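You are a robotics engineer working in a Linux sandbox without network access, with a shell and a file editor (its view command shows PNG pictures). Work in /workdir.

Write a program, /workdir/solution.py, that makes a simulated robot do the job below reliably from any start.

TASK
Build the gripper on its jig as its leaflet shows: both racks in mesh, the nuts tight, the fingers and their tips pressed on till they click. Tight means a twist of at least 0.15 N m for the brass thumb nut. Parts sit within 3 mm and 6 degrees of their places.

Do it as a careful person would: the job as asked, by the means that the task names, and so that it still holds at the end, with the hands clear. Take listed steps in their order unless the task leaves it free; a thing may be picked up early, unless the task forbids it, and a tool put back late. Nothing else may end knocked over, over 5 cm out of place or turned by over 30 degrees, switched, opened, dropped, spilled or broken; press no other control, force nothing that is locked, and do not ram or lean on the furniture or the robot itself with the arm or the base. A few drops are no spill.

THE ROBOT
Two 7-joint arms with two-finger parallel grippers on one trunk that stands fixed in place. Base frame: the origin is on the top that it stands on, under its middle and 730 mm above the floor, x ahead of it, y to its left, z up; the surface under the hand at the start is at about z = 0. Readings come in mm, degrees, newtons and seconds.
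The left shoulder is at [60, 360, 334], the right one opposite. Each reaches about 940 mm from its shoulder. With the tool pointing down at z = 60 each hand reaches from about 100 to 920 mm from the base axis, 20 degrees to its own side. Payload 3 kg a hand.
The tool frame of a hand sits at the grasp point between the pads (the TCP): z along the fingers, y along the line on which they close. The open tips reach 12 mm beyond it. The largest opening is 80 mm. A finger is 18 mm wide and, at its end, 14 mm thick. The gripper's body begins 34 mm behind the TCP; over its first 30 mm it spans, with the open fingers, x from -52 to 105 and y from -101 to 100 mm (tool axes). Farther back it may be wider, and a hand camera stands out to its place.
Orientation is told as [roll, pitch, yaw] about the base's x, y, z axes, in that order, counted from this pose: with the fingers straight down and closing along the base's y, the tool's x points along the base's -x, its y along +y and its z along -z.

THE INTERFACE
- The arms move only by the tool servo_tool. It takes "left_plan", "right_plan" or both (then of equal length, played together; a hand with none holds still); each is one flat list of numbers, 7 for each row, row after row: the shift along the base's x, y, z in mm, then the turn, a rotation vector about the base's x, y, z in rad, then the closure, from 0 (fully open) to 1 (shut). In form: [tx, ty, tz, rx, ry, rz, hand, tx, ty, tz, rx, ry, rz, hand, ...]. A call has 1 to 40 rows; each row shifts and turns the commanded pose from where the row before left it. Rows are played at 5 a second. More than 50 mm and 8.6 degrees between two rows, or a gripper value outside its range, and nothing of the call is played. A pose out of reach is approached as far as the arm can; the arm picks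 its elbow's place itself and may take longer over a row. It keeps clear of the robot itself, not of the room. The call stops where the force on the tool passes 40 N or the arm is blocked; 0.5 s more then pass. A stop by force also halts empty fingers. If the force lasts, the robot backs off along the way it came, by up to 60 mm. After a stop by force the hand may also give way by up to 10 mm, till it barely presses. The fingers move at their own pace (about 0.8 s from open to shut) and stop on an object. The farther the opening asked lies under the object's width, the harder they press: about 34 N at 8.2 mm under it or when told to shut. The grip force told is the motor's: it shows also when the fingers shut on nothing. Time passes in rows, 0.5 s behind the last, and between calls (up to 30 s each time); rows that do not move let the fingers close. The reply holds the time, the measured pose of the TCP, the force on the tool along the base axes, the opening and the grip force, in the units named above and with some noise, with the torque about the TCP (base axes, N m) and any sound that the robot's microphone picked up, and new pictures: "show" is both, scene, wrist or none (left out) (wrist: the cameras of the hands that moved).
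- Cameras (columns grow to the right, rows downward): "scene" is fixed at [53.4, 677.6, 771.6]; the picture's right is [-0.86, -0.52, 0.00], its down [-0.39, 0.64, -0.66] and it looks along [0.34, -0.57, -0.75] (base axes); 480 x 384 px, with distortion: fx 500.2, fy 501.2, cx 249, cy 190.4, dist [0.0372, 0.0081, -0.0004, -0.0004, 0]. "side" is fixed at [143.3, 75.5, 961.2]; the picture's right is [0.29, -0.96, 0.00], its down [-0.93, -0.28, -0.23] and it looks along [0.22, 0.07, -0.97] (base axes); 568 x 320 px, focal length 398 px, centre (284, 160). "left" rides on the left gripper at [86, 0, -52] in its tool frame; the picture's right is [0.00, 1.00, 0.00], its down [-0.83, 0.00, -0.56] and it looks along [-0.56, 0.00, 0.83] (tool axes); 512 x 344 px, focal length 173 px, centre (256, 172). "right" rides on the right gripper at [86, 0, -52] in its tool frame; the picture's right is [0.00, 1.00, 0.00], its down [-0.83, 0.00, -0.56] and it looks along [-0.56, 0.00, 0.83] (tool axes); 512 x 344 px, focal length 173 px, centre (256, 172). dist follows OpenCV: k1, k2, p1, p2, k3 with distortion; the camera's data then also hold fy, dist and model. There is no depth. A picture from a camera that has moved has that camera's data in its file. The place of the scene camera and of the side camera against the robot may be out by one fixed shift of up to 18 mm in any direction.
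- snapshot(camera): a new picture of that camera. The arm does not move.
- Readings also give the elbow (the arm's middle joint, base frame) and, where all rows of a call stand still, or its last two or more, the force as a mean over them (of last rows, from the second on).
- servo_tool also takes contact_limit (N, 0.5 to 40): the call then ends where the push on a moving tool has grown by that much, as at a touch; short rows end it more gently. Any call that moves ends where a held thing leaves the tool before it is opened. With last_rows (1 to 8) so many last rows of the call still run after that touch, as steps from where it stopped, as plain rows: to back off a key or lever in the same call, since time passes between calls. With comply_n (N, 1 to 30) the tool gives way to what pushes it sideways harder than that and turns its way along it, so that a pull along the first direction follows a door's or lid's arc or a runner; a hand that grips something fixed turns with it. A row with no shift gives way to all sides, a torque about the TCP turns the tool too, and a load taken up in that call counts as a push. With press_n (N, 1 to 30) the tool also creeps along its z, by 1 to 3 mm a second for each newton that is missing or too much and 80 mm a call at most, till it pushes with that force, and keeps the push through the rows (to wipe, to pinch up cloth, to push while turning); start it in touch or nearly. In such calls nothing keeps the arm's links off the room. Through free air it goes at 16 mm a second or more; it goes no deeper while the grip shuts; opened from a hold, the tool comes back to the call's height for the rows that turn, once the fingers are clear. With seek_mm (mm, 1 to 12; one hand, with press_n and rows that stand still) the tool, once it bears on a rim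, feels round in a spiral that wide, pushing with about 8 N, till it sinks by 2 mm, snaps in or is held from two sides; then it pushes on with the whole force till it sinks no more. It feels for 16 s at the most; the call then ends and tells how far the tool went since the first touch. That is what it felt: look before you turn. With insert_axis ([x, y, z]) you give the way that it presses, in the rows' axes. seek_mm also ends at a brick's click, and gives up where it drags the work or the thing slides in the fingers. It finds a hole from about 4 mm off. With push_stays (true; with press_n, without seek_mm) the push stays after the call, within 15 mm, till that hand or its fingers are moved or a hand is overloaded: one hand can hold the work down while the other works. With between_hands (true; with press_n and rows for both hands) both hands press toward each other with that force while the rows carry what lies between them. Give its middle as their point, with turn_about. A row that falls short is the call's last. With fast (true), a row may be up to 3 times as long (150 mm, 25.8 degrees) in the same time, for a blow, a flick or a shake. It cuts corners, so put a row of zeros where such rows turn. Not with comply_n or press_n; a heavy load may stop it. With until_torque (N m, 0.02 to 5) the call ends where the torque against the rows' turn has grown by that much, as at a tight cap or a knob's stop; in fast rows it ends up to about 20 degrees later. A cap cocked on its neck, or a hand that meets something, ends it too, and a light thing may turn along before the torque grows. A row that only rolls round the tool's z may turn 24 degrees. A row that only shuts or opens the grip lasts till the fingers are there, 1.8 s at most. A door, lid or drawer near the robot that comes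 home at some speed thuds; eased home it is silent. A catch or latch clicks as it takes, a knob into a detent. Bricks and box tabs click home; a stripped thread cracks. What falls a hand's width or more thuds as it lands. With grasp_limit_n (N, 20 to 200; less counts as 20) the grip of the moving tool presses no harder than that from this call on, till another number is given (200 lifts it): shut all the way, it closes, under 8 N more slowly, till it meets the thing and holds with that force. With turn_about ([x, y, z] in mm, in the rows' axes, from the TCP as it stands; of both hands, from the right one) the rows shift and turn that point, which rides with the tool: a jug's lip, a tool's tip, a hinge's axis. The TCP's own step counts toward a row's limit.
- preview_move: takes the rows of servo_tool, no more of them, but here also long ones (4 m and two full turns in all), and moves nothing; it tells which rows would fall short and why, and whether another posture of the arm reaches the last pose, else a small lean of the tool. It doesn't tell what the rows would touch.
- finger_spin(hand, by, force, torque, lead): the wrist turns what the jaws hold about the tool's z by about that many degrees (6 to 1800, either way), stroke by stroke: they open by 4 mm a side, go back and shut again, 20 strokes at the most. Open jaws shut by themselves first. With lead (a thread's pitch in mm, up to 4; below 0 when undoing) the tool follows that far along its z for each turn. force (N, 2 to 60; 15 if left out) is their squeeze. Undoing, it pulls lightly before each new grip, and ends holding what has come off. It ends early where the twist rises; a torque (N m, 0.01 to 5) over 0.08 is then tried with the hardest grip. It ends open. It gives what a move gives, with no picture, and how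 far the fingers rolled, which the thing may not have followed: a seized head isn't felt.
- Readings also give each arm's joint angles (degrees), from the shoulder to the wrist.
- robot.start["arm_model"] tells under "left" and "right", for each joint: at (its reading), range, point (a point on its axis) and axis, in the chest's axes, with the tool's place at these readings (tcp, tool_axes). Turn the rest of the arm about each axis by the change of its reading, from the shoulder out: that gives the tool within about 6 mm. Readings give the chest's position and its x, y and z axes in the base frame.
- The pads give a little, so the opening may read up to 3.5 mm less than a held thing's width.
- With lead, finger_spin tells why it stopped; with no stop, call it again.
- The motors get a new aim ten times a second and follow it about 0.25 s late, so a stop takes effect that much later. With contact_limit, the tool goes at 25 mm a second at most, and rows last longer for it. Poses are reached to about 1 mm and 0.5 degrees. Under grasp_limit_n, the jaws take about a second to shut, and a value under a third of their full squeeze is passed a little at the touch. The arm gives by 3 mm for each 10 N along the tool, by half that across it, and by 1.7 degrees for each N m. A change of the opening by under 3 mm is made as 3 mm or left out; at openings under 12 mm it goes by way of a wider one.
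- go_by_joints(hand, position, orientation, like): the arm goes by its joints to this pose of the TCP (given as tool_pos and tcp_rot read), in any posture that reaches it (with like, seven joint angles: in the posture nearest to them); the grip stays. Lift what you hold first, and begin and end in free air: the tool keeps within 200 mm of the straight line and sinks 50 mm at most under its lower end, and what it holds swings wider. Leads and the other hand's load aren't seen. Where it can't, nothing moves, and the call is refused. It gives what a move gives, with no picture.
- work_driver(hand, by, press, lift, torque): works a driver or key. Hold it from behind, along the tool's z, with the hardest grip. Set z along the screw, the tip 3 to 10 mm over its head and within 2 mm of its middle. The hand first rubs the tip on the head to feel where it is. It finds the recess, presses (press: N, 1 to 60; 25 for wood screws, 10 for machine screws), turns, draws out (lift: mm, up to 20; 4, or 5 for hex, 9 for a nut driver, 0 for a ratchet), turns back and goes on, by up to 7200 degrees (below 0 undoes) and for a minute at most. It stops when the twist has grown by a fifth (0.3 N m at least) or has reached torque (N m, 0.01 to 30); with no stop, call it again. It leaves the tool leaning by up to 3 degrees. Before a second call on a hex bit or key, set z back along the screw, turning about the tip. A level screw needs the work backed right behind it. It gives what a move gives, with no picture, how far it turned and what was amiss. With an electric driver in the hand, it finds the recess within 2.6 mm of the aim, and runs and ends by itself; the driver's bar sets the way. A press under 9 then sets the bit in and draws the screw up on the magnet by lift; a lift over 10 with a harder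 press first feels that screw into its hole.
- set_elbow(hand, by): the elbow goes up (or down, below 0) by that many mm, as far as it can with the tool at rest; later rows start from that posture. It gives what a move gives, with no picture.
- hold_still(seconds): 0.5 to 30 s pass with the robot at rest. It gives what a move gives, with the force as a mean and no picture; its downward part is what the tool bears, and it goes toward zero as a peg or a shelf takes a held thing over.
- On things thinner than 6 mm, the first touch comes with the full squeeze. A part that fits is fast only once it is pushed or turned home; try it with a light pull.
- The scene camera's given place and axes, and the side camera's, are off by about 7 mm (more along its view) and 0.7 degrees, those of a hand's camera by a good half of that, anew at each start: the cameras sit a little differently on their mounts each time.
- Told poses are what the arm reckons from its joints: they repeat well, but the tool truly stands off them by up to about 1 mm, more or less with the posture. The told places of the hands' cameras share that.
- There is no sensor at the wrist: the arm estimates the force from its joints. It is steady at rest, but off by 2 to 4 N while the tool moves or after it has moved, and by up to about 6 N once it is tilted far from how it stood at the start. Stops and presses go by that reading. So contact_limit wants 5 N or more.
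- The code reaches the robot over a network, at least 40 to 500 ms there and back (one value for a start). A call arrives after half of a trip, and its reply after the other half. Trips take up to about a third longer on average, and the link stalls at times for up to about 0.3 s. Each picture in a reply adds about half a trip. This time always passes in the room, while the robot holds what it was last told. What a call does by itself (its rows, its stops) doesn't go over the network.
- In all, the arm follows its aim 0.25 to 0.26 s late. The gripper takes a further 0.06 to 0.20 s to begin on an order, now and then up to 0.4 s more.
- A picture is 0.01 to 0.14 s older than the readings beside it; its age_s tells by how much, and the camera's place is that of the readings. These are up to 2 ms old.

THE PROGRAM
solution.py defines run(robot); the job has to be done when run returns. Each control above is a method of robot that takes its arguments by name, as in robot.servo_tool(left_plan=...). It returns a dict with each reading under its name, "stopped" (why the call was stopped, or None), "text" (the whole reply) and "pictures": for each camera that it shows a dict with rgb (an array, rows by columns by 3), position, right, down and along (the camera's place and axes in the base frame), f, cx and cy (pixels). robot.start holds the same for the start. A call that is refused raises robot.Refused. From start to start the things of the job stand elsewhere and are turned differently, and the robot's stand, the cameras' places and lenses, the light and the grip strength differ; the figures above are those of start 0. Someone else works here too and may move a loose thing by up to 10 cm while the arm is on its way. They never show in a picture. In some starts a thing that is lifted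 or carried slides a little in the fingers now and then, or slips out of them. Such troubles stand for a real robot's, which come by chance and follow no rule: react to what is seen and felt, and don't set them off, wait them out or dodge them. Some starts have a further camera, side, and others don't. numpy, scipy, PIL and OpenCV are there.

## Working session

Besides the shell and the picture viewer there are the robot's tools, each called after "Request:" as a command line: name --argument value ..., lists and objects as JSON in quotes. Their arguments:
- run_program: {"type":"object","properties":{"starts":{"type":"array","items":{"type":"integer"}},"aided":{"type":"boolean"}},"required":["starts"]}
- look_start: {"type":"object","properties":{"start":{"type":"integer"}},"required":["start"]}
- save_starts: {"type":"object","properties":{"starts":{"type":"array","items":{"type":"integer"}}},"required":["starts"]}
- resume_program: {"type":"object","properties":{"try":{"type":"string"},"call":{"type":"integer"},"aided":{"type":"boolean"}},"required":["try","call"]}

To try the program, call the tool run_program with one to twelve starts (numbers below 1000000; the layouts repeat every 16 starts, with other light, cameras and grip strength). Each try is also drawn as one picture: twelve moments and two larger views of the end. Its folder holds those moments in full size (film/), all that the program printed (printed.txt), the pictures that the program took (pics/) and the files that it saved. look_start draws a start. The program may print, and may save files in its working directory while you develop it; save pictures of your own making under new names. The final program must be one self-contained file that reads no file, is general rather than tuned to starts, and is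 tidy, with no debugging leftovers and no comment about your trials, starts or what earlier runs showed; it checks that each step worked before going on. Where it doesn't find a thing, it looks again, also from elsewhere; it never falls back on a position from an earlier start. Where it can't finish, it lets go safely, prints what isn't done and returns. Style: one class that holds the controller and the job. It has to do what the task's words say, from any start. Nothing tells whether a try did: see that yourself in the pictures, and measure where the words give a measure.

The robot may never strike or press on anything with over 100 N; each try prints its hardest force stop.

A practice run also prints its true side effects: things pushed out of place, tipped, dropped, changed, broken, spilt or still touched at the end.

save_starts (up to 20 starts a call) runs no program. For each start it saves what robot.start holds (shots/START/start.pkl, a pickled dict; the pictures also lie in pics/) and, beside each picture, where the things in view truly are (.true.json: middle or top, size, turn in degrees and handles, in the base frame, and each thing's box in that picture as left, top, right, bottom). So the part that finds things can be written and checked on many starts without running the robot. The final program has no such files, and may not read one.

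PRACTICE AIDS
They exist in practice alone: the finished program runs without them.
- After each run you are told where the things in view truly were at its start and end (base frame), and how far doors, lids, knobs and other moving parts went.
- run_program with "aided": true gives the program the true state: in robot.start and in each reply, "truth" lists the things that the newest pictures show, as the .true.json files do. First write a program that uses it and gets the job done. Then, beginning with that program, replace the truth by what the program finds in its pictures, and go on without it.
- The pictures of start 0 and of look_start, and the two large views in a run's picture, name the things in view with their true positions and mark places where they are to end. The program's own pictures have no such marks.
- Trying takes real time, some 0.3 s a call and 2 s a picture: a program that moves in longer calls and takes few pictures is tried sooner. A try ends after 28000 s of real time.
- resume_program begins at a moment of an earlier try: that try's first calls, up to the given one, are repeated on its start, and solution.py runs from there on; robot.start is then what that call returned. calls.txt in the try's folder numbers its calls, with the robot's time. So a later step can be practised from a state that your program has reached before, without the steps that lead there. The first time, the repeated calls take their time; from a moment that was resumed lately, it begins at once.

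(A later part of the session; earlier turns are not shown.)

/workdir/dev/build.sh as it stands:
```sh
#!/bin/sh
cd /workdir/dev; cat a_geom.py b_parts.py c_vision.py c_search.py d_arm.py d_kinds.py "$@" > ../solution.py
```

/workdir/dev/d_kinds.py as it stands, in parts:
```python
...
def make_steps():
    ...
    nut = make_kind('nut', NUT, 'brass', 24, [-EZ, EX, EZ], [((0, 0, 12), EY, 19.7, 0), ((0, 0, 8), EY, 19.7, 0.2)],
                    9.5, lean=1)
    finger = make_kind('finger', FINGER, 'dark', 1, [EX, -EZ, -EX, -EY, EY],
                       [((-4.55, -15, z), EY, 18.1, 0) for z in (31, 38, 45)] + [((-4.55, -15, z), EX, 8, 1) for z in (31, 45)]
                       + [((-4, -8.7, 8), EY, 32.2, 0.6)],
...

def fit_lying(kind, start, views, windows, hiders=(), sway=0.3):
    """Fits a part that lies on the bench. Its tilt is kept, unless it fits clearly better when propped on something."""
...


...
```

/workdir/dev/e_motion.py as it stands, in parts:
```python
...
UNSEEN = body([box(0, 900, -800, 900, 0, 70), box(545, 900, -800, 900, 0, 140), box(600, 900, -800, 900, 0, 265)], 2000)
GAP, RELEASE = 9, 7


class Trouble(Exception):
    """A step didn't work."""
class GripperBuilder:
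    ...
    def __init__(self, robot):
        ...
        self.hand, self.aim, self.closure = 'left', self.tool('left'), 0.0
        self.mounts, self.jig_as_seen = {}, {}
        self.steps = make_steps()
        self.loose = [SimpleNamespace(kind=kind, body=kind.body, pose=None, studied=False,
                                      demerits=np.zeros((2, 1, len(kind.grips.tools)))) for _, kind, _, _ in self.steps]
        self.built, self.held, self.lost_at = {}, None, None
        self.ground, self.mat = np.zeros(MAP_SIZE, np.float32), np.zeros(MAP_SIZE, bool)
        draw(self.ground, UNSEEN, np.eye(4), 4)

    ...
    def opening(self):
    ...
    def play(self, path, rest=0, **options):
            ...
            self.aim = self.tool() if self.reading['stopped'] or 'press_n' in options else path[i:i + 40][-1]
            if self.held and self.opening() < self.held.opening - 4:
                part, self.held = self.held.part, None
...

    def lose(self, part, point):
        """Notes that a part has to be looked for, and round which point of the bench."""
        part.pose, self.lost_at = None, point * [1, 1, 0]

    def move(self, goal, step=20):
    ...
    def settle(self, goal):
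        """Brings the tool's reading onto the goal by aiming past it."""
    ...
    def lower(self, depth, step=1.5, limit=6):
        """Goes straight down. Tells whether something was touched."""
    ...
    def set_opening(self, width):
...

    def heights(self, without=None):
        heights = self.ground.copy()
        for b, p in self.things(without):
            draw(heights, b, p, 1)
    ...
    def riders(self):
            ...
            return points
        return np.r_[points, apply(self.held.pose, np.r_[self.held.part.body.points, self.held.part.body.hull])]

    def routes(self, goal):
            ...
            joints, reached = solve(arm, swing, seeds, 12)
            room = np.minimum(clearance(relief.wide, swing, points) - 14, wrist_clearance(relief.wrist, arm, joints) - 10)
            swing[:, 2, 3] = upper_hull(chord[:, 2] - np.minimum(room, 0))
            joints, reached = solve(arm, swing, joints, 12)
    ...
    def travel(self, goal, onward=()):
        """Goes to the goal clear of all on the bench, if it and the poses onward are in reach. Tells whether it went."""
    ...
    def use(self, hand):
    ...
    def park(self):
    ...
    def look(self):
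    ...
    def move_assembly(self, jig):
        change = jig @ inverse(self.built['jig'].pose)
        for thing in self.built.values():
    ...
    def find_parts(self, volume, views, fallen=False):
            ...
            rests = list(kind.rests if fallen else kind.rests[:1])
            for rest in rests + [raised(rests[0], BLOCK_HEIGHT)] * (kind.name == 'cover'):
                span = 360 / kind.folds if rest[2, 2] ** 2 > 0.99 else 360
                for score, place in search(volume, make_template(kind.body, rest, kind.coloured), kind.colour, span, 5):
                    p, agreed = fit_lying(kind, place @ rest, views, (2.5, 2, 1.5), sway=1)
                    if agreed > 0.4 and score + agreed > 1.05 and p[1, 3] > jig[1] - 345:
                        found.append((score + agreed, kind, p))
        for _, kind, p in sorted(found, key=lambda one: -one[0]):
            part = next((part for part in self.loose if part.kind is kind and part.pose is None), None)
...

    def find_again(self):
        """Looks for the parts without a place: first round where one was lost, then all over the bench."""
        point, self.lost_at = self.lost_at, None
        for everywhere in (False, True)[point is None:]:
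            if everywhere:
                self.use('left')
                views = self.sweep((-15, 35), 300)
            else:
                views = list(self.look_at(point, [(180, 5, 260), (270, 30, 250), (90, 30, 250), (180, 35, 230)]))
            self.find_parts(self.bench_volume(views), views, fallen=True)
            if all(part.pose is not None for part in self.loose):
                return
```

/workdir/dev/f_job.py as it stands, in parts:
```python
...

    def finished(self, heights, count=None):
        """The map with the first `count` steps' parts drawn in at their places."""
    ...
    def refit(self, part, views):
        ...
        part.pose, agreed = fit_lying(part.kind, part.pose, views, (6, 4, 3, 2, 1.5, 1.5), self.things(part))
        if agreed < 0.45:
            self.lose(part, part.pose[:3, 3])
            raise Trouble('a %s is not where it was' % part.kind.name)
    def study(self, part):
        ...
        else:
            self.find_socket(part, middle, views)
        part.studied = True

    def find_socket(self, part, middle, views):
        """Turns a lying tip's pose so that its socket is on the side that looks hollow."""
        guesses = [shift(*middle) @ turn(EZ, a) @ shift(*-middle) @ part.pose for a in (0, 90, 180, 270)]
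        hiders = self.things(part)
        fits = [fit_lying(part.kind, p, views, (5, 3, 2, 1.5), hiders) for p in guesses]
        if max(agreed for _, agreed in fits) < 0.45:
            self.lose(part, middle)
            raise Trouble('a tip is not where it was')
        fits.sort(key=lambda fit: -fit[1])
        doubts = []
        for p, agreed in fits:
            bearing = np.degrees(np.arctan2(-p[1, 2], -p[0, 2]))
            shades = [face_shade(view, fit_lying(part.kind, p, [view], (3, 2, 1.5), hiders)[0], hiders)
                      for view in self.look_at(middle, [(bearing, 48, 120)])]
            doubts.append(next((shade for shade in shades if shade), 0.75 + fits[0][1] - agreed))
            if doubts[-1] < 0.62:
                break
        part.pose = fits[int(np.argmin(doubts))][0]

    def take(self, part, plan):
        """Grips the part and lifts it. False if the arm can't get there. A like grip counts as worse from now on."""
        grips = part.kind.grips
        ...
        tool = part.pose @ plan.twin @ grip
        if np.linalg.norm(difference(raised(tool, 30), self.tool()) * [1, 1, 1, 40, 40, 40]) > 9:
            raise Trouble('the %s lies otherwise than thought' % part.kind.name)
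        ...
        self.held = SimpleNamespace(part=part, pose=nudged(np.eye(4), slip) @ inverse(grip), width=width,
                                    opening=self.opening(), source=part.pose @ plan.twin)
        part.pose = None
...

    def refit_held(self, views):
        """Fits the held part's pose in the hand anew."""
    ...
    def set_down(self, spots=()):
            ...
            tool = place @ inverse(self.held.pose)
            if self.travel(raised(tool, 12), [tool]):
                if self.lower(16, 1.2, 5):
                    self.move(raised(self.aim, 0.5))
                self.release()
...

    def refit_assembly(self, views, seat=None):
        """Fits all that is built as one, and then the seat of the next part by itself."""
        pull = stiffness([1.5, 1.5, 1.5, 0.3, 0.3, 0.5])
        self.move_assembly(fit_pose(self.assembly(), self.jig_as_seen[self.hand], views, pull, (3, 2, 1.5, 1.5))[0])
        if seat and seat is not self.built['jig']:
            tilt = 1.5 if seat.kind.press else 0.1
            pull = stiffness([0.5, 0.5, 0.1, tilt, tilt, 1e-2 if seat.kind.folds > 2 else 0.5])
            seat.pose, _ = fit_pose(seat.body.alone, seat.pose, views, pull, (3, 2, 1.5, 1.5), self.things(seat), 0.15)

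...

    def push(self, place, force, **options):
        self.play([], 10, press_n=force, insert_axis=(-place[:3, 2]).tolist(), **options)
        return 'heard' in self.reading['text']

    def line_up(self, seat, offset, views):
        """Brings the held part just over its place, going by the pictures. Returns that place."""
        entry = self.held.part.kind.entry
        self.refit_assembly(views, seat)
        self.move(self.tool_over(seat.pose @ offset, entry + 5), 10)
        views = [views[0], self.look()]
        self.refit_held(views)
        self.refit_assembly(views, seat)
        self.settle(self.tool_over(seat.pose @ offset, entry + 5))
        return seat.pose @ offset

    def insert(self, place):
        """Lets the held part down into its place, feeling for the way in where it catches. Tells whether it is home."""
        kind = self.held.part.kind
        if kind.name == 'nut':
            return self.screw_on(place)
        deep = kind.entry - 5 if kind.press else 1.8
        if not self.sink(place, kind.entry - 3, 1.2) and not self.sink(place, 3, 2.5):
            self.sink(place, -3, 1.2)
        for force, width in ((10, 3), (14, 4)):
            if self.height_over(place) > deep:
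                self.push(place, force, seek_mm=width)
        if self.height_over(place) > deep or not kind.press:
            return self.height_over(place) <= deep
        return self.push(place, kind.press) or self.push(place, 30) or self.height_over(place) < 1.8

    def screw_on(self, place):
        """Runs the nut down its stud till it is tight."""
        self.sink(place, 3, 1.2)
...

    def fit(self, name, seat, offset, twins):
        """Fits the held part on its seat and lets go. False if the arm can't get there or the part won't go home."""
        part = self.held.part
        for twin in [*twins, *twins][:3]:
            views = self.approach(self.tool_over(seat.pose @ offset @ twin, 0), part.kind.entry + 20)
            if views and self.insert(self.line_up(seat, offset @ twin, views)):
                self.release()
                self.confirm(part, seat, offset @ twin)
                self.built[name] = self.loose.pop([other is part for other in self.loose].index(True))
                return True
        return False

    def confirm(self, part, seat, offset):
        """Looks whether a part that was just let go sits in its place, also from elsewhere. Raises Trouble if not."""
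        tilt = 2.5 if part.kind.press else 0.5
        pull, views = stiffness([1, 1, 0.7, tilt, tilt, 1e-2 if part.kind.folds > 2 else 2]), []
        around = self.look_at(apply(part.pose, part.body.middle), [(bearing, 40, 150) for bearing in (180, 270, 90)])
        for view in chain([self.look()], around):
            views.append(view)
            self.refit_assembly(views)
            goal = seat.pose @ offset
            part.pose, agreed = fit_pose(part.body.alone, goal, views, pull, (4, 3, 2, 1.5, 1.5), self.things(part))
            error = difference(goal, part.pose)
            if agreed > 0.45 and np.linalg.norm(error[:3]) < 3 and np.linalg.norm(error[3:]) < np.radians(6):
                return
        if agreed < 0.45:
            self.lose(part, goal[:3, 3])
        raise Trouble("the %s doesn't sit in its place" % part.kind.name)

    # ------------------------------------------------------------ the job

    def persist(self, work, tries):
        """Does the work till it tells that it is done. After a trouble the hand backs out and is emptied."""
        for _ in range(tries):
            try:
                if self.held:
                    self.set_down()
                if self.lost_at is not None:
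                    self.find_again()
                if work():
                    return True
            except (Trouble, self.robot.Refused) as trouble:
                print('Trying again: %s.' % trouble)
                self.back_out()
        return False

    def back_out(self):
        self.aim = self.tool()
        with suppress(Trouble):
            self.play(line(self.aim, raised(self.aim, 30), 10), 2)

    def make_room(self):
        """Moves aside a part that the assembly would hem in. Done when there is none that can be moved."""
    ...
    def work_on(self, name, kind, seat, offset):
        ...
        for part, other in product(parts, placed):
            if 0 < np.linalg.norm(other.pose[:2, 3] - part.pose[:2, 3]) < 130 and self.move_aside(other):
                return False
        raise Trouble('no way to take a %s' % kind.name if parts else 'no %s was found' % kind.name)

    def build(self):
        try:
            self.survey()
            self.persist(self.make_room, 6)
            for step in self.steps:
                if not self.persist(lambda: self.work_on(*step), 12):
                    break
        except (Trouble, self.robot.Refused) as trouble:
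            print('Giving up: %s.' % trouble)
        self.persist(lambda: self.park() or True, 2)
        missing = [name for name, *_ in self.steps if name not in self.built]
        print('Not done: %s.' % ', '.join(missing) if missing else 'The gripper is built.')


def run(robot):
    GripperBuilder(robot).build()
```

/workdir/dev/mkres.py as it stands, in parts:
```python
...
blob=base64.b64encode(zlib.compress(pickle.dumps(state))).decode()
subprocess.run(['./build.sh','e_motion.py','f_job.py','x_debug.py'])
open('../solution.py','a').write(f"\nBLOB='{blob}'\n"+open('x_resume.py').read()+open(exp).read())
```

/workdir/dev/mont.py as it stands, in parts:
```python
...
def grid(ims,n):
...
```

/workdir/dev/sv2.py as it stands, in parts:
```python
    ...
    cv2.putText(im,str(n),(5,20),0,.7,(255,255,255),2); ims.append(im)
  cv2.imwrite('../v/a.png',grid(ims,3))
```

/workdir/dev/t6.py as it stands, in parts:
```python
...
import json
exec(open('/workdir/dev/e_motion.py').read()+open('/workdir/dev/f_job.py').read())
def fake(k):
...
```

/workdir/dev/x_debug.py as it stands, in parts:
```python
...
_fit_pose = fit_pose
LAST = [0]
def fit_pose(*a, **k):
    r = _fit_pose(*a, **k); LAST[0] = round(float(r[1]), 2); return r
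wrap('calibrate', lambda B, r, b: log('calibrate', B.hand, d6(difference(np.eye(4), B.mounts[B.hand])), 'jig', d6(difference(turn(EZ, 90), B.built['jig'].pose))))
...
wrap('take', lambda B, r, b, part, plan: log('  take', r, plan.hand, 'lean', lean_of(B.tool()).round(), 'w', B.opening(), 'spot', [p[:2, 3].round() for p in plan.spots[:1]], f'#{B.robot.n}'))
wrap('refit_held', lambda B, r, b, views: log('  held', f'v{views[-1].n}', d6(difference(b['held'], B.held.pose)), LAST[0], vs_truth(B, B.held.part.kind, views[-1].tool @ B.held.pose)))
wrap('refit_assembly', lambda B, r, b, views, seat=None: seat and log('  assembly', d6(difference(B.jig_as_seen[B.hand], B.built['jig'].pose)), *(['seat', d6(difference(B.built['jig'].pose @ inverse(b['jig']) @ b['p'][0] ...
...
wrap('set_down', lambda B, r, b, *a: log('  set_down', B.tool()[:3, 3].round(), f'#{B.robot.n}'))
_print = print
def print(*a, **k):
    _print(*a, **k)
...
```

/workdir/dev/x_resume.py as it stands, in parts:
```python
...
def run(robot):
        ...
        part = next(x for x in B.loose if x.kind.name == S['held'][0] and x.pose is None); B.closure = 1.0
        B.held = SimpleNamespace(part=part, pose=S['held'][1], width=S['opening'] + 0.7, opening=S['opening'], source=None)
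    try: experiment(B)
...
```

```bash
cd /workdir/dev; cat > ed.py <<'EOF'
def sub(f, a, b):
    s = open(f).read()
    assert s.count(a) == 1, (f, s.count(a), a)
    open(f, 'w').write(s.replace(a, b))
def method(f, name, new):
    import re
    s = open(f).read()
    m = re.search(r'^    def %s\(.*?(?=^    def |^    # ---|^def |\Z)' % name, s, re.S | re.M)
    assert m, name
    open(f, 'w').write(s[:m.start()] + (new.strip('\n') + '\n\n' if new else '') + s[m.end():])
def func(f, name, new):
    import re
    s = open(f).read()
    m = re.search(r'^def %s\(.*?(?=^\S|\Z)' % name, s, re.S | re.M)
    assert m, name
    open(f, 'w').write(s[:m.start()] + (new.strip('\n') + '\n\n\n' if new else '') + s[m.end():])
EOF
python3 - <<'EOF'
import sys; sys.path.insert(0,'/workdir/dev')
from ed import *
sub('d_kinds.py', "9.5, lean=1)\n", "9.5, lean=1)\n    nut.grips.final &= np.abs(nut.grips.tools[:, 0, 3]) < 1\n")
E,F='e_motion.py','f_job.py'
sub(E, "GAP, RELEASE = 9, 7\n", "GAP, RELEASE = 9, 7\nTIGHT, STROKE = 0.15, 274\n")
sub(E, "pose=None, studied=False,\n", "pose=None, studied=False, doubts=0,\n")
sub(E, "self.built, self.held, self.lost_at = {}, None, None\n", "self.built, self.held, self.lost_at, self.clicked, self.searches = {}, None, None, False, 0\n")
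sub(E, "            if self.held and self.opening() <", "            self.clicked |= 'snap' in self.reading['text'] or 'click' in self.reading['text']\n            if self.held and self.opening() <")
sub(E, "part.pose, self.lost_at = None, point * [1, 1, 0]", "part.pose, part.doubts, self.lost_at = None, part.doubts + 1, point * [1, 1, 0]")
method(E, 'things', '''
    def things(self, *without):
        """All that stands on the bench, as (body, pose)."""
        return [(t.body, t.pose) for t in [*self.built.values(), *self.loose]
                if t.pose is not None and all(t is not other for other in without)]
''')
sub(E, "def heights(self, without=None):", "def heights(self, *without):")
sub(E, "in self.things(without):", "in self.things(*without):")
sub(E, "        return np.r_[points, apply(self.held.pose, np.r_[self.held.part.body.points, self.held.part.body.hull])]\n",
       "        b = self.held.part.body\n        return np.r_[points, apply(self.held.pose, np.r_[b.points, b.hull])]\n")
sub(E, '''            room = np.minimum(clearance(relief.wide, swing, points) - 14, wrist_clearance(relief.wrist, arm, joints) - 10)
''', '''            room = np.minimum(clearance(relief.wide, swing, points) - (24 if self.held else 14),
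                              wrist_clearance(relief.wrist, arm, joints) - 10)
''')
method(E, 'find_again', '''
    def find_again(self):
        """Looks for the parts without a place: round where one was lost, else all over the bench, and then from near."""
        point, self.lost_at = self.lost_at, None
        missing = [part for part in self.loose if part.pose is None]
        if point is not None:
            views = list(self.look_at(point, [(180, 5, 260), (270, 30, 250), (90, 30, 250), (180, 35, 230)]))
            self.find_parts(self.bench_volume(views), views, fallen=True)
        if any(part.pose is None for part in missing):
            self.use('left')
            self.searches += 1
            views = self.sweep(apply(turn(EZ, 130 * self.searches), (0, 40, 0)), 260 + 35 * (self.searches % 3))
            self.find_parts(self.bench_volume(views), views, fallen=True)
        for part in missing:
            if part.pose is not None:
                self.tell_rest(part)

    def tell_rest(self, part):
        """Tells from near on which side a part has come to lie."""
        middle, kind, hiders = apply(part.pose, part.body.middle), part.kind, self.things(part)
        views = list(self.look_at(middle, [(180, 45, 140), (270, 45, 140), (90, 45, 140), (0, 10, 140)]))
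        if len(views) > 1:
            volume, starts = make_volume(views, middle[:2] - 90, middle[:2] + 90), [part.pose]
            starts += [p for _, p in likely_poses(volume, kind, kind.rests, 3)
                       if np.linalg.norm(apply(p, part.body.middle)[:2] - middle[:2]) < 20]
            part.pose, _ = max((fit_lying(kind, p, views, (5, 3, 2, 1.5), hiders) for p in starts), key=lambda fit: fit[1])
''')
sub(E, '''            for rest in rests + [raised(rests[0], BLOCK_HEIGHT)] * (kind.name == 'cover'):
                span = 360 / kind.folds if rest[2, 2] ** 2 > 0.99 else 360
                for score, place in search(volume, make_template(kind.body, rest, kind.coloured), kind.colour, span, 5):
                    p, agreed = fit_lying(kind, place @ rest, views, (2.5, 2, 1.5), sway=1)
                    if agreed > 0.4 and score + agreed > 1.05 and p[1, 3] > jig[1] - 345:
                        found.append((score + agreed, kind, p))
''', '''            for score, p in likely_poses(volume, kind, rests + [raised(rests[0], BLOCK_HEIGHT)] * (kind.name == 'cover'), 5):
                p, agreed = fit_lying(kind, p, views, (2.5, 2, 1.5), sway=1)
                if agreed > 0.4 and score + agreed > 1.05 and p[1, 3] > jig[1] - 345:
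                    found.append((score + agreed, kind, p))
''')
sub('d_kinds.py', "def fit_lying(", '''def likely_poses(volume, kind, rests, most):
    """The best few (score, pose) for a part of the kind in each of the rests."""
    for rest in rests:
        span = 360 / kind.folds if rest[2, 2] ** 2 > 0.99 else 360
        for score, place in search(volume, make_template(kind.body, rest, kind.coloured), kind.colour, span, most):
            yield score, place @ rest


def fit_seated(part, goal, views, hiders, heights=(0,)):
    """Fits a part that sits near the goal, within its play, at the best of the heights over it."""
    play = part.kind.play
    starts = [goal @ shift(x, 0, z) for x in ((0, -2.5, 2.5, -5, 5) if play[0] > 1 else (0,)) for z in heights]
    fits = [fit_pose(part.body.alone, p, views, stiffness(play, goal[:3, :3]), (3, 2, 1.5, 1.5), hiders, 0.15) for p in starts]
    return max(fits, key=lambda fit: fit[1] - 0.01 * np.linalg.norm(fit[0][:3, 3] - goal[:3, 3]))


def fit_lying(''')

sub(F, "        if agreed < 0.45:\n            self.lose(part, part.pose[:3, 3])", "        if agreed < max(0.45 - 0.06 * part.doubts, 0.3):\n            self.lose(part, part.pose[:3, 3])")
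method(F, 'find_socket', '''
    def find_socket(self, part, middle, views):
        """Turns a tip's pose so that its socket is on the side that looks hollow."""
        about, hiders = shift(*part.body.middle), self.things(part)
        guesses = [part.pose @ about @ turn(EX, a) @ inverse(about) for a in (0, 90, 180, 270)]
        floor = apply(part.pose, part.body.hull)[:, 2].min()
        guesses = [raised(p, floor - apply(p, part.body.hull)[:, 2].min()) for p in guesses]
        fits = sorted((fit_lying(part.kind, p, views, (5, 3, 2, 1.5), hiders) for p in guesses), key=lambda fit: -fit[1])
        if fits[0][1] < max(0.45 - 0.06 * part.doubts, 0.3):
            self.lose(part, middle)
            raise Trouble('a tip is not where it was')
        doubts = []
        for p, agreed in fits:
            wishes = [(np.degrees(np.arctan2(-p[1, 2], -p[0, 2])), 48 if p[2, 2] > -0.5 else 5, 120)] * int(p[2, 2] < 0.5)
            shades = [face_shade(view, fit_lying(part.kind, p, [view], (3, 2, 1.5), hiders)[0], hiders)
                      for view in self.look_at(middle, wishes)]
            doubts.append(next((shade for shade in shades if shade), 0.75 + fits[0][1] - agreed))
            if doubts[-1] < 0.62:
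                break
        part.pose = fits[int(np.argmin(doubts))][0]
''')
sub(F, "[1, 1, 1, 40, 40, 40]) > 9:", "[1, 1, 1, 40, 40, 40]) > 16:")
sub(F, "opening=self.opening(), source=part.pose @ plan.twin)", "opening=self.opening(), source=part.pose @ plan.twin, down=-tool[2, :3])")
method(F, 'refit_held', '''
    def refit_held(self, view):
        """Fits the held part's pose in the hand anew. Raises Trouble if it has slid between the pads."""
        held, to_tool = self.held, inverse(view.tool)
        riding = SimpleNamespace(**{**vars(view), 'camera': to_tool @ view.camera,
                                    'hiders': [(b, to_tool @ p) for b, p in view.hiders[:-1]]})
        group = [(held.part.body, held.pose)]
        ray = unit((apply(held.pose, held.part.body.middle) - riding.camera[:3, 3]) * [1, 0, 1])
        pull = stiffness([0.6, 0.3, 0.1, 0.15, 0.15, 0.4], np.array([np.cross(EY, ray), EY, ray]).T)
        slides = [shift(*far * unit(down * [1, 0, 1])) for down in (held.down, -view.tool[2, :3]) for far in range(4, 22)]
        slide = max(slides, key=lambda p: agreement([edge_equations(group, p, riding, 1.5)]))
        (change, agreed), (slide, better) = (fit_pose(group, p, [riding], pull, (3, 2, 1.5, 1.5), sway=0.02)
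                                             for p in (np.eye(4), slide))
        slid = better > max(agreed + 0.08, 0.35)
        held.pose = (slide if slid else change) @ held.pose
        if slid or agreed < 0.3:
            raise Trouble('the %s has slid in the fingers' % held.part.kind.name)
''')
sub(F, '''            if self.travel(raised(tool, 12), [tool]):
                if self.lower(16, 1.2, 5):
''', '''            if self.travel(raised(tool, 22), [tool]):
                if self.lower(16, 2.5) or self.lower(10, 1.2, 5):
''')
method(F, 'refit_assembly', '''
    def refit_assembly(self, views, seat=None):
        """Fits all that is built as one, and then the seat of the next part by itself."""
        pull = stiffness([1.5, 1.5, 1.5, 0.3, 0.3, 0.5])
        self.move_assembly(fit_pose(self.assembly(), self.jig_as_seen[self.hand], views, pull, (3, 2, 1.5, 1.5))[0])
        if seat and seat is not self.built['jig']:
            seat.pose, _ = fit_seated(seat, seat.pose, views, self.things(seat))
''')
method(F, 'push', '''
    def push(self, place, force, **options):
        self.play([], 10, press_n=force, insert_axis=(-place[:3, 2]).tolist(), **options)
''')
method(F, 'line_up', '''
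    def line_up(self, seat, offset, views):
        """Brings the held part just over its place, going by the pictures. Returns that place."""
        entry = self.held.part.kind.entry
        self.refit_held(views[-1])
        self.refit_assembly(views, seat)
        self.move(self.tool_over(seat.pose @ offset, entry + 20), 10)
        if self.sink(seat.pose @ offset, entry + 5, 3):
            raise Trouble('the %s met something over its place' % self.held.part.kind.name)
        self.play([], 2)
        views = [views[0], self.look()]
        self.refit_held(views[-1])
        self.refit_assembly(views, seat)
        self.settle(self.tool_over(seat.pose @ offset, entry + 5))
        return seat.pose @ offset
''')
method(F, 'insert', '''
    def insert(self, place):
        """Lets the held part down into its place, feeling for the way in where it catches. Tells whether it is in."""
        kind, self.clicked = self.held.part.kind, False
        deep = 8.2 if kind.name == 'nut' else kind.entry - 5 if kind.press else 1.8
        if not any(self.sink(place, height, step) for height, step in ((kind.entry - 3, 1.2), (3, 2.5), (-3.5, 1.2))):
            return self.clicked
        for force, width in ((8, 3), (12, 4)):
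            if self.height_over(place) > deep:
                self.push(place, force, seek_mm=width)
        if self.height_over(place) > deep:
            return False
        for force in (kind.press, 30) * bool(kind.press):
            if not self.clicked:
                self.push(place, force)
        return self.clicked or not kind.press
''')
method(F, 'screw_on', '''
    def roll_to(self, angle, **options):
        """Turns the hand about its own axis till its last joint stands at that angle from its middle."""
        arm = self.arms[self.hand]
        now = self.reading[self.hand + '_joint angles'][6] - np.degrees(arm.low[6] + arm.high[6]) / 2
        by = angle - now * np.sign(arm.axes[6] @ arm.tool[:3, 2])
        count = int(abs(by) / 23) + 1
        return self.play([self.aim @ turn(EZ, by * (i + 1) / count) for i in range(count)], 1, **options)

    def tighten(self, nut, place):
        """Runs the nut down its stud, and on till the pads have slipped on it for some strokes. Tells whether it is tight."""
        point, hard = np.r_[nut.pose[:2, 3], place[2, 3] + 21.7], 0
        for stroke in range(20):
            self.set_opening(27)
            self.roll_to(-STROKE / 2)
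            upright = pose(point, Rotation.align_vectors([-place[:3, 2]], [self.aim[:3, 2]])[0].as_matrix() @ self.aim[:3, :3])
            if self.play(line(self.aim, upright, 4), contact_limit=8):
                raise Trouble('the fingers met something over the nut')
            self.settle(upright)
            self.set_opening(0)
            if self.opening() < 15:
                break
            hard = hard + 1 if self.roll_to(STROKE / 2, until_torque=TIGHT) else 0
            if hard:
                self.roll_to(STROKE / 2)
            if hard >= 4 and stroke >= 10:
                break
        self.set_opening(27)
        self.roll_to(0)
        self.move(raised(self.aim, 30), 10)
        return hard > 0
''')
method(F, 'fit', '''
    def fit(self, name, seat, offset, twins):
        """Fits the held part on its seat and lets go. False if the arm can't get there or the part won't go in."""
        part = self.held.part
        for twin in [*twins, *twins][:3]:
            views = self.approach(self.tool_over(seat.pose @ offset @ twin, 0), part.kind.entry + 20)
            if views and self.insert(self.line_up(seat, offset @ twin, views)):
                if part.kind.name == 'nut':
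                    self.roll_to(STROKE / 2)
                self.release()
                if part.kind.name == 'nut' and not self.tighten(part, seat.pose @ offset):
                    self.remarks.append('the %s may not be tight' % name)
                self.confirm(part, seat, offset @ twin)
                self.built[name] = self.loose.pop([other is part for other in self.loose].index(True))
                return True
            if views:
                self.back_out(part.kind.entry + 10)
        return False
''')
method(F, 'confirm', '''
    def confirm(self, part, seat, offset):
        """Looks whether a part that was just let go sits on its seat, also from elsewhere. Raises Trouble if not."""
        views, heights = [], np.arange(0, part.kind.entry + 3, 3)
        around = self.look_at(apply(seat.pose @ offset, part.body.middle), [(bearing, 40, 150) for bearing in (180, 270, 90)])
        for view in chain([self.look()], around):
            views.append(view)
            self.refit_assembly(views, seat)
            goal = seat.pose @ offset
            part.pose, agreed = fit_seated(part, goal, views, self.things(part), heights if len(views) > 1 else (0,))
            error = difference(np.eye(4), inverse(goal) @ part.pose)
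            if agreed > 0.45 and np.linalg.norm(error[int(part.kind.play[0] > 1):3]) < 2.5:
                return
        if agreed < 0.35:
            self.lose(part, goal[:3, 3])
        elif abs(error[2]) < 2:
            return
        raise Trouble("the %s doesn't sit in its place" % part.kind.name)

    def centre_jaws(self):
        """Measures where the racks have slid to, and draws one back by pinching its tip. Done when both are in place."""
        jig = self.built['jig']
        views = list(self.look_at(apply(jig.pose, (0, 0, 100)), [(180, 15, 170), (180, 45, 150)])) or [self.look()]
        self.refit_assembly(views)
        places, errors = self.places(), {}
        for side in ('first', 'second'):
            jaw = [self.built[side + name] for name in (' rack', ' finger', ' tip')]
            rack = places[side + ' rack']
            group = [(part.body, inverse(rack) @ places[side + name]) for part, name in zip(jaw, (' rack', ' finger', ' tip'))]
            pull, hiders = stiffness([3, 0.3, 0.1, 2, 0.1, 0.3], rack[:3, :3]), self.things(*jaw)
            p, _ = max((fit_pose(group, rack @ shift(x, 0, 0), views, pull, hiders=hiders, sway=0.15) for x in range(-9, 10, 3)),
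                       key=lambda fit: fit[1])
            for part, (_, offset) in zip(jaw, group):
                part.pose = p @ offset
            errors[side] = (inverse(rack) @ p)[0, 3]
        side = max(errors, key=lambda side: abs(errors[side]))
        if abs(errors[side]) < 1.5:
            return True
        self.closure = 1 - (22 + 2 * abs(errors[side])) / 80
        for a in (90, -90):
            tool = places[side + ' tip'] @ shift(-0.4 * np.sign(errors[side]), 0, 15) @ turn(EZ, a) @ DOWN
            if self.travel(raised(tool, 30), [tool]):
                self.settle(raised(tool, 30))
                if not self.lower(30, 3):
                    self.set_opening(14)
                self.set_opening(24)
                self.back_out()
                return False
        self.use(next(hand for hand in SIDES if hand != self.hand))
        return False
''')
method(F, 'finished', '''
    def places(self):
        """Where each part is to end, by its step's name."""
        places = {'jig': self.built['jig'].pose}
        for name, _, seat, offset in self.steps:
            places[name] = places[seat] @ offset
        return places

    def finished(self, heights, count=None):
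        """The map with the first `count` steps' parts drawn in at their places."""
        for name, kind, _, _ in self.steps[:count]:
            draw(heights, kind.body, self.places()[name], 1)
        return heights
''')
method(F, 'back_out', '''
    def back_out(self, height=30):
        self.aim = self.tool()
        with suppress(Trouble):
            self.play(line(self.aim, raised(self.aim, height), 10), 2)
''')
sub(F, '''            if 0 < np.linalg.norm(other.pose[:2, 3] - part.pose[:2, 3]) < 130 and self.move_aside(other):
                return False
''', '''            if 0 < np.linalg.norm(other.pose[:2, 3] - part.pose[:2, 3]) < 150:
                with_it, without = (self.takes(part, make_relief(self.heights(*gone))) for gone in ([part], [part, other]))
                if np.isfinite(without).sum() > np.isfinite(with_it).sum() and self.move_aside(other):
                    return False
''')
method(F, 'build', '''
    def build(self):
        try:
            self.survey()
            self.persist(self.make_room, 6)
            if all(self.persist(lambda: self.work_on(*step), 12) for step in self.steps):
                if not self.persist(self.centre_jaws, 5):
                    self.remarks.append('the racks may have slid from their places')
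        except (Trouble, self.robot.Refused) as trouble:
            print('Giving up: %s.' % trouble)
        self.persist(lambda: self.park() or True, 2)
        self.remarks += ["the %s isn't fitted" % name for name, *_ in self.steps if name not in self.built]
        print('Not done: %s.' % '; '.join(self.remarks) if self.remarks else 'The gripper is built.')

''')
sub(E, "self.mounts, self.jig_as_seen = {}, {}", "self.mounts, self.jig_as_seen, self.remarks = {}, {}, []")
D='x_debug.py'
sub(D, "lambda B, r, b, views: log('  held', f'v{views[-1].n}', d6(difference(b['held'], B.held.pose)), LAST[0], vs_truth(B, B.held.part.kind, views[-1].tool @ B.held.pose))",
       "lambda B, r, b, view: log('  held', f'v{view.n}', d6(difference(b['held'], B.held.pose)), LAST[1], LAST[0], vs_truth(B, B.held.part.kind, view.tool @ B.held.pose))")
sub(D, "LAST = [0]\n", "LAST = [0, 0]\n")
sub(D, "LAST[0] = round(float(r[1]), 2); return r", "LAST[:] = round(float(r[1]), 2), LAST[0]; return r\n_fit_seated = fit_seated\ndef fit_seated(*a):\n    r = _fit_seated(*a); LAST[0] = round(float(r[1]), 2); return r")
sub(D, "_print = print\n", "wrap('tighten', lambda B, r, b, *a: log('  tighten', r, f'#{B.robot.n}'))\nwrap('centre_jaws', lambda B, r, b: log('centre', r, f'v{NV[0] - 1} #{B.robot.n}', [(d6(difference(np.eye(4), inverse(B.places()[n]) @ B.built[n].pose)), vs_truth(B, B.built[n].kind, B.built[n].pose)) for n in ('first rack', 'second rack')]))\n_print = print\n")
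sub('x_resume.py', "source=None)", "source=None, down=EZ)")
EOF
./build.sh e_motion.py f_job.py x_debug.py; python3 -m pyflakes ../solution.py 2>&1 | head; python3 t6.py 0 1 9
```

```text
python3.13: No module named pyflakes
011_start16 missing [] 14.6
 | moto l8>7; hous l38>38@459,395(6) hous l0>0; guid r0>0; pini r0>0; rack r0>0; rack r0>0; cove r0>0; nut r0>0; nut r0>0; fing r4>4@173,180(6) fing r34>68@183,103(6) fing r0>0; fing r27>75@183,103(6) fing r0>0; tip r30>30@248,104(5) tip r30>60; tip l30>60; (33s)
012_start17 missing [] 13.9
 | moto l0>0; hous r0>0; guid r0>0; pini r0>0; rack l0>0; rack r0>0;Trying again: no way to take a cover.
Trying again: no way to take a cover.
Trying again: no way to take a cover.
Trying again: no way to take a cover.
FAIL cover [array([482., -44.])]
 (20s)
013_start25 missing [] 13.3
 tip r0>0@180,213(6) | moto r0>0; hous l7>8; guid l53>53@435,543(6) guid l23>23; pini l15>15; rack r0>0; rack l23>23; cove r0>0; nut r0>0;Trying again: no way to take a nut.
Trying again: no way to take a nut.
Trying again: no way to take a nut.
Trying again: no way to take a nut.
FAIL second nut [array([230., 351.])]
 (49s)
```

```bash
cd /workdir/dev; cat > y2.py <<'EOF'
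def experiment(B):
    B.survey = lambda: None
    B.make_room = lambda: True
    work = B.work_on
    B.work_on = lambda name, *a: name in B.built or work(name, *a)
    B.build()
EOF
python3 mkres.py 015_start32 96+ y2.py; ls -la ../solution.py
```

```text
-rw-r--r-- 1 agent agent 204759 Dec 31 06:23 ../solution.py
```

Request:
resume_program --try "015_start32" --call 528 --aided true

```text
start 32: the program ran to its end; ended at 1996 s after 212 calls; force stops 1, the hardest at 49 N; side effects: none; picture: runs/020_start32/film.png
truly, at the start (base frame, mm): gear motor middle [509.0, 129.0, 32.0], turned 24.0 degrees; motor housing middle [273.0, 350.0, 18.0], turned -82.0 degrees; rack guide middle [162.0, 117.0, 7.0], turned -133.0 degrees; brass pinion middle [270.0, 248.0, 12.0], turned -47.0 degrees; slotted cover middle [482.0, 5.0, 15.0], turned -90.0 degrees; toothed rack middle [516.0, 220.0, 16.0], turned -78.0 degrees; toothed rack middle [373.0, 314.0, 16.0], turned -1.0 degrees; brass thumb nut middle [362.0, -5.0, 8.0], turned 179.0 degrees; gripper finger middle [297.0, 68.0, 6.0], turned 14.0 degrees; rubber fingertip middle [370.0, -58.0, 8.0], turned -63.0 degrees; brass thumb nut middle [314.0, -14.0, 8.0], turned 165.0 degrees; gripper finger middle [399.0, 55.0, 6.0], turned -86.0 degrees; rubber fingertip middle [300.0, 161.0, 8.0], turned -19.0 degrees; gripper leaflet middle [646.0, 175.0, 133.0], turned -90.0 degrees; idler wheel middle [487.0, -230.0, 6.0], turned -90.0 degrees; motor bridge middle [367.0, -215.0, 5.0], turned -90.0 degrees
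truly, at the end (base frame, mm): gear motor middle [397.0, 174.0, 52.0], turned 157.0 degrees; motor housing middle [396.0, 174.0, 44.0], turned -90.0 degrees; rack guide middle [398.0, 175.0, 68.0], turned 91.0 degrees; brass pinion middle [397.0, 174.0, 77.0], turned -91.0 degrees; slotted cover middle [396.0, 175.0, 78.0], turned -89.0 degrees; toothed rack middle [383.0, 189.0, 81.0], turned -89.0 degrees; toothed rack middle [411.0, 163.0, 81.0], turned 90.0 degrees; brass thumb nut middle [364.0, 175.0, 89.0], turned -49.0 degrees; gripper finger middle [390.0, 209.0, 116.0], turned -90.0 degrees; rubber fingertip middle [393.0, 148.0, 141.0], turned -91.0 degrees; brass thumb nut middle [430.0, 175.0, 89.0], turned 137.0 degrees; gripper finger middle [401.0, 143.0, 115.0], turned 90.0 degrees; rubber fingertip middle [397.0, 205.0, 142.0], turned 90.0 degrees; turntable base middle [407.0, -495.0, 48.0], turned -90.0 degrees; black knurled nut middle [257.0, -545.0, 8.0], turned -90.0 degrees; black knurled nut middle [257.0, -490.0, 8.0], turned -90.0 degrees
Not done: the racks may have slid from their places.
```

```bash
cd /workdir; cut -c1-260 runs/020_start32/log.txt
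```

```text
    shade 0.30226105
  study tip v1 est-true [1.2 0.5 0.7] yaw 62.7/-19.0 tilt 90.0/90
  refit tip v3 [ 0.5 -0.2 -0.1  0.   0.   0.4] 0.81 est-true [1.7 0.2 0.6] yaw 81.5/-19.0 tilt 90.0/90
  take True 1 lean 30.0 w 23.6 spot [array([172., 136.])] #21
  set_down [182. 130.  50.] #28
  refit tip v5 [ 0.7 -0.9 -0.1 -0.  -0.  -0.2] 0.81 est-true [-0.4  0.3 -0.6] yaw -9.2/150.0 tilt 90.0/90
  take True 0 lean 30.0 w 23.8 spot [] #46
  held v7 [ 0.   0.3  0.  -0.1 -0.   0.1] 0.55 0.58 est-true [-0.4 -0.7  1. ] yaw 90.3/90.0 tilt 1.5/1
  assembly [-1.3 -0.8  0.6  0.5 -0.5 -0.2] seat [ 0.6  0.5  0.   0.8  0.5 -0.3] 0.8
    sink (22, 3) False at [-0.8 -0.6 22.2  0.   0.  -0. ]
  held v8 [-0.1 -0.2 -0.2  0.  -0.  -0. ] 0.61 0.48 est-true [-1.  -0.7  0.3] yaw 89.9/90.0 tilt 0.4/0
  assembly [-1.4 -0.8  0.3  0.5 -0.4 -0.2] seat [ 0.2  0.1  0.   0.2 -0.1 -0.1] 0.82
    sink (14, 1.2) False at [ 0.2 -0.2 14.5  0.1  0.3  0.2]
    sink (3, 2.5) True at [ 0.3 -0.6  8.1  0.1  0.2  0.2]
   #64 28 z 142.9 F [-1.6, 0.2, 30.3] w 24.7 | heard: snap
    push (28,) at [ 0.3 -2.7  1.7  0.1  1.1  0.2]
  assembly [-1.3 -0.5  0.9  0.3 -0.1 -0.1] seat [-0.1 -0.8  0.   0.  -0.3 -0.1] 0.72
  confirm v9 [ 0.   0.6  0.1 -0.8 -0.2 -0.1] 0.56 est-true [-0.2  0.2 -1.3] yaw 89.7/90.0 tilt 1.1/1
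DONE first tip #67 t=1718.6 cpu=12
    shade 0.99601144
    shade 0.42751583
  study tip v12 est-true [0.4 0.4 0.5] yaw -154.0/-63.0 tilt 90.0/90
  refit tip v14 [ 0.2 -0.  -0.7 -0.  -0.  -0.7] 0.78 est-true [ 0.8  0.5 -0.2] yaw -107.0/-63.0 tilt 90.0/90
  take True 0 lean 0.0 w 23.6 spot [array([290.,  24.])] #91
  set_down [298.  30.  47.] #97
  refit tip v16 [-0.1 -1.2 -0.3  0.  -0.  -0.1] 0.81 est-true [-0.2 -0.4 -0.8] yaw 42.5/-150.0 tilt 90.0/90
  take True 0 lean 30.0 w 23.8 spot [] #112
  held v18 [-0.2  0.3 -0.3 -0.1  0.   0.1] 0.64 0.69 est-true [ 0.4  1.2 -0.4] yaw 89.1/-91.0 tilt 1.1/1
  assembly [ 0.2  1.1  0.2  0.3 -0.3 -0.1] seat [-0.4 -1.6  0.  -0.2 -1.9  0.1] 0.77
    sink (22, 3) False at [-0.6  0.8 22.4 -0.4  0.   0.1]
  held v19 [ 0. -0.  0.  0.  0. -0.] 0.72 0.42 est-true [0.8 0.8 0.2] yaw 89.7/-90.0 tilt 3.2/3
  assembly [ 0.2  1.1  0.4  0.3 -0.3 -0.2] seat [ 0.  -0.2  0.  -0.2 -0.4 -0.1] 0.78
    sink (14, 1.2) False at [-0.5  0.1 14.2  0.1 -0.2  0.3]
    sink (3, 2.5) True at [-0.2  0.2  7.3 -0.2  0.   0.3]
   #129 28 z 142.2 F [-5.6, -0.2, 28.2] w 24.7 | heard: snap
    push (28,) at [-0.8 -0.2  2.  -0.5 -0.6  0.5]
  assembly [ 0.3  1.   0.1  0.3 -0.2  0.1] seat [-0.1 -1.3  0.   0.  -0.3  0.2] 0.62
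  confirm v20 [-0.1  0.7  0.   0.1 -0.   0.3] 0.51 est-true [ 1.2  0.7 -2.6] yaw 90.2/-90.0 tilt 3.6/4
DONE second tip #132 t=1829.9 cpu=20
centre False v22 #148 [(array([-0.1, -0.1,  0. , -1.8, -0. ,  0.1]), 'est-true [-1.5 -3.7 -0.5] yaw 90.4/90.0 tilt 2.7/4'), (array([-6.7, -0. ,  0. , -0.5, -0. , -0. ]), 'est-true [-0.3  6.2 -0.4] yaw -89.7/-89.0 tilt 1.8/0')]
centre False v24 #164 [(array([ 4. , -0.3,  0. , -1. , -0. ,  0.1]), 'est-true [-0.6  3.7  0.1] yaw 90.4/91.0 tilt 2.8/4'), (array([-1.1,  0. ,  0. , -1.9, -0. ,  0.1]), 'est-true [-0.1 -1.1 -0.1] yaw -89.6/-89.0 tilt 3.0/0')]
centre False v26 #180 [(array([-0.9, -0.3,  0. , -1.4, -0. ,  0. ]), 'est-true [-2.6 -4.4  1.8] yaw 90.5/90.0 tilt 4.2/4'), (array([-3.5,  0.1,  0. , -1.6, -0. ,  0.1]), 'est-true [-0.9  2.8  1.6] yaw -89.4/-89.0 tilt 3.6/0')]
centre False v28 #193 [(array([ 1.2, -0.2,  0. , -1.4,  0. , -0.1]), 'est-true [-2.9 -2.7  1.3] yaw 90.0/90.0 tilt 5.4/4'), (array([-4. , -0.2,  0. , -0.8, -0. ,  0. ]), 'est-true [-0.9  3.5  1.1] yaw -89.8/-89.0 tilt 5.1/0')]
centre False v30 #209 [(array([ 1.6,  0. , -0. , -0.9,  0. ,  0.1]), 'est-true [-4.9 -2.5  3.8] yaw 89.9/90.0 tilt 7.3/4'), (array([-2.1, -0. ,  0. ,  1.9, -0. ,  0. ]), 'est-true [-2.3  1.6  3.4] yaw -90.1/-89.0 tilt 7.5/0')]
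PRINT Not done: the racks may have slid from their places. v30 agreed 0.24
```

View /workdir/runs/020_start32/film.png

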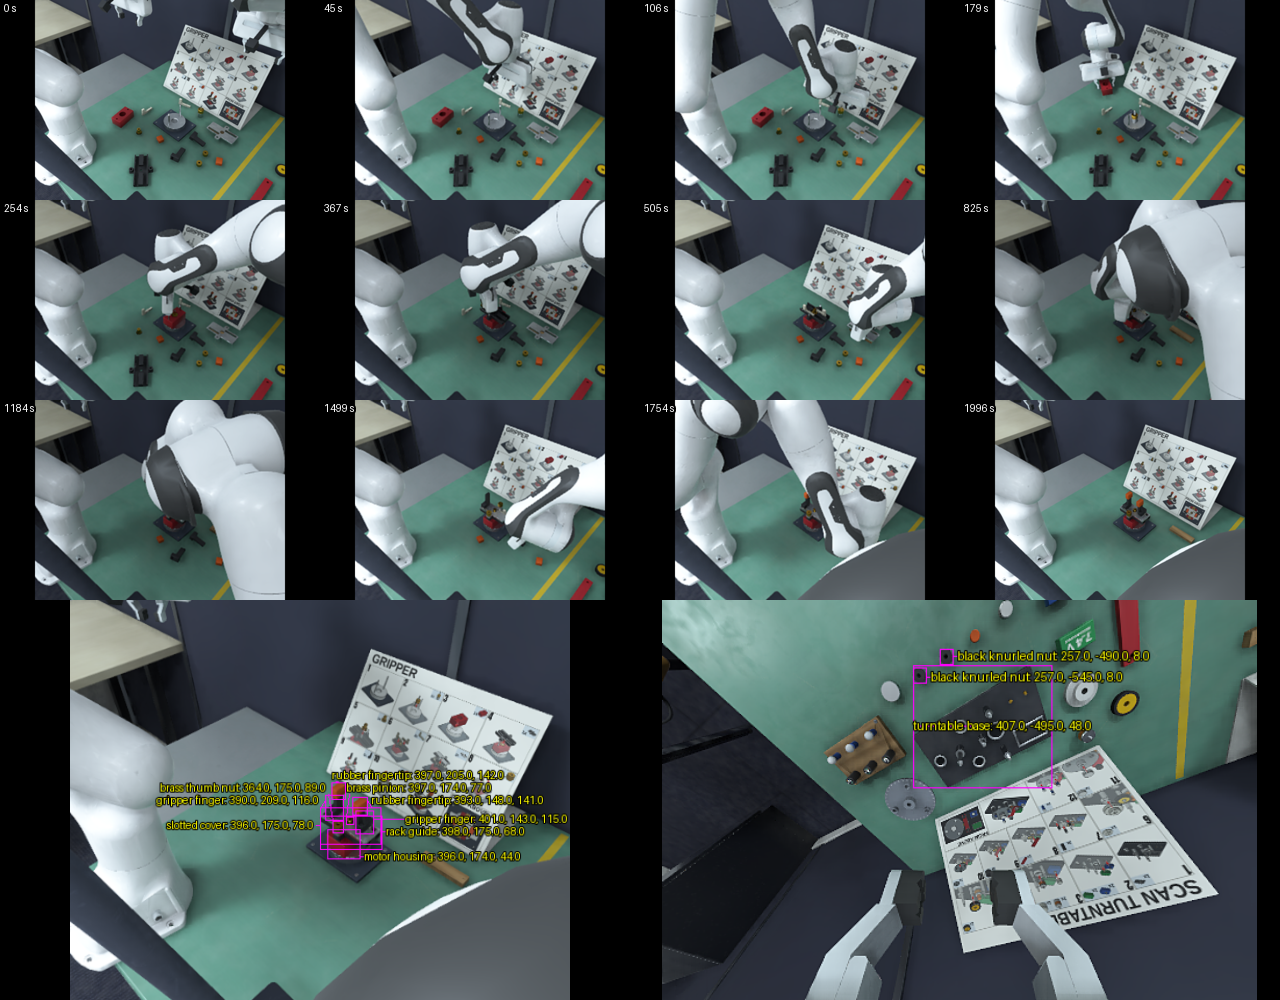

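```bash
cd /workdir/dev; python3 - <<'EOF'
import sys; sys.path.insert(0,'/workdir/dev')
from ed import *
sub('e_motion.py', "change = jig @ inverse(self.built['jig'].pose)", "change = jig @ np.linalg.inv(self.built['jig'].pose)")
from sv2 import *
for n in (0,9,20,22,30):
    p=load('020',n).things[0][1]; print(n,np.abs(p[:3,:3]@p[:3,:3].T-np.eye(3)).max())
ims=[]
for n in (21,22):
    v=load('020',n); c=apply(v.things[0][1],(0,0,100))
    ims+= [overlay(v,[],c,80,600),overlay(v,[(KB[k],p) for k,p,b in v.things],c,80,600)]
    print([(t['name'][-4:],t['centre'],t['tilt']) for t in v.truth if t['centre'][2]>60 and 'leaf' not in t['name']])
cv2.imwrite('../v/a.png',grid(ims,2))
EOF
```

```text
0 3.872475770339001e-05
9 0.0002710211278990071
20 0.002436638128167079
22 0.004905898405508147
30 0.07620936523870259
[('uide', [398.0, 175.0, 68.0], 0), ('nion', [397.0, 175.0, 77.0], 0), ('over', [396.0, 175.0, 78.0], 0), ('rack', [383.0, 196.0, 81.0], 0), ('rack', [411.0, 160.0, 81.0], 4), (' nut', [364.0, 175.0, 89.0], 0), ('nger', [390.0, 216.0, 116.0], 0), ('rtip', [393.0, 144.0, 141.0], 4), (' nut', [430.0, 175.0, 89.0], 0), ('nger', [401.0, 139.0, 115.0], 4), ('rtip', [396.0, 212.0, 142.0], 1)]
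[('uide', [398.0, 175.0, 68.0], 0), ('nion', [397.0, 175.0, 77.0], 0), ('over', [396.0, 175.0, 78.0], 0), ('rack', [383.0, 196.0, 81.0], 0), ('rack', [411.0, 160.0, 81.0], 4), (' nut', [364.0, 175.0, 89.0], 0), ('nger', [390.0, 216.0, 116.0], 0), ('rtip', [393.0, 144.0, 141.0], 4), (' nut', [430.0, 175.0, 89.0], 0), ('nger', [401.0, 139.0, 115.0], 4), ('rtip', [396.0, 212.0, 142.0], 1)]
```

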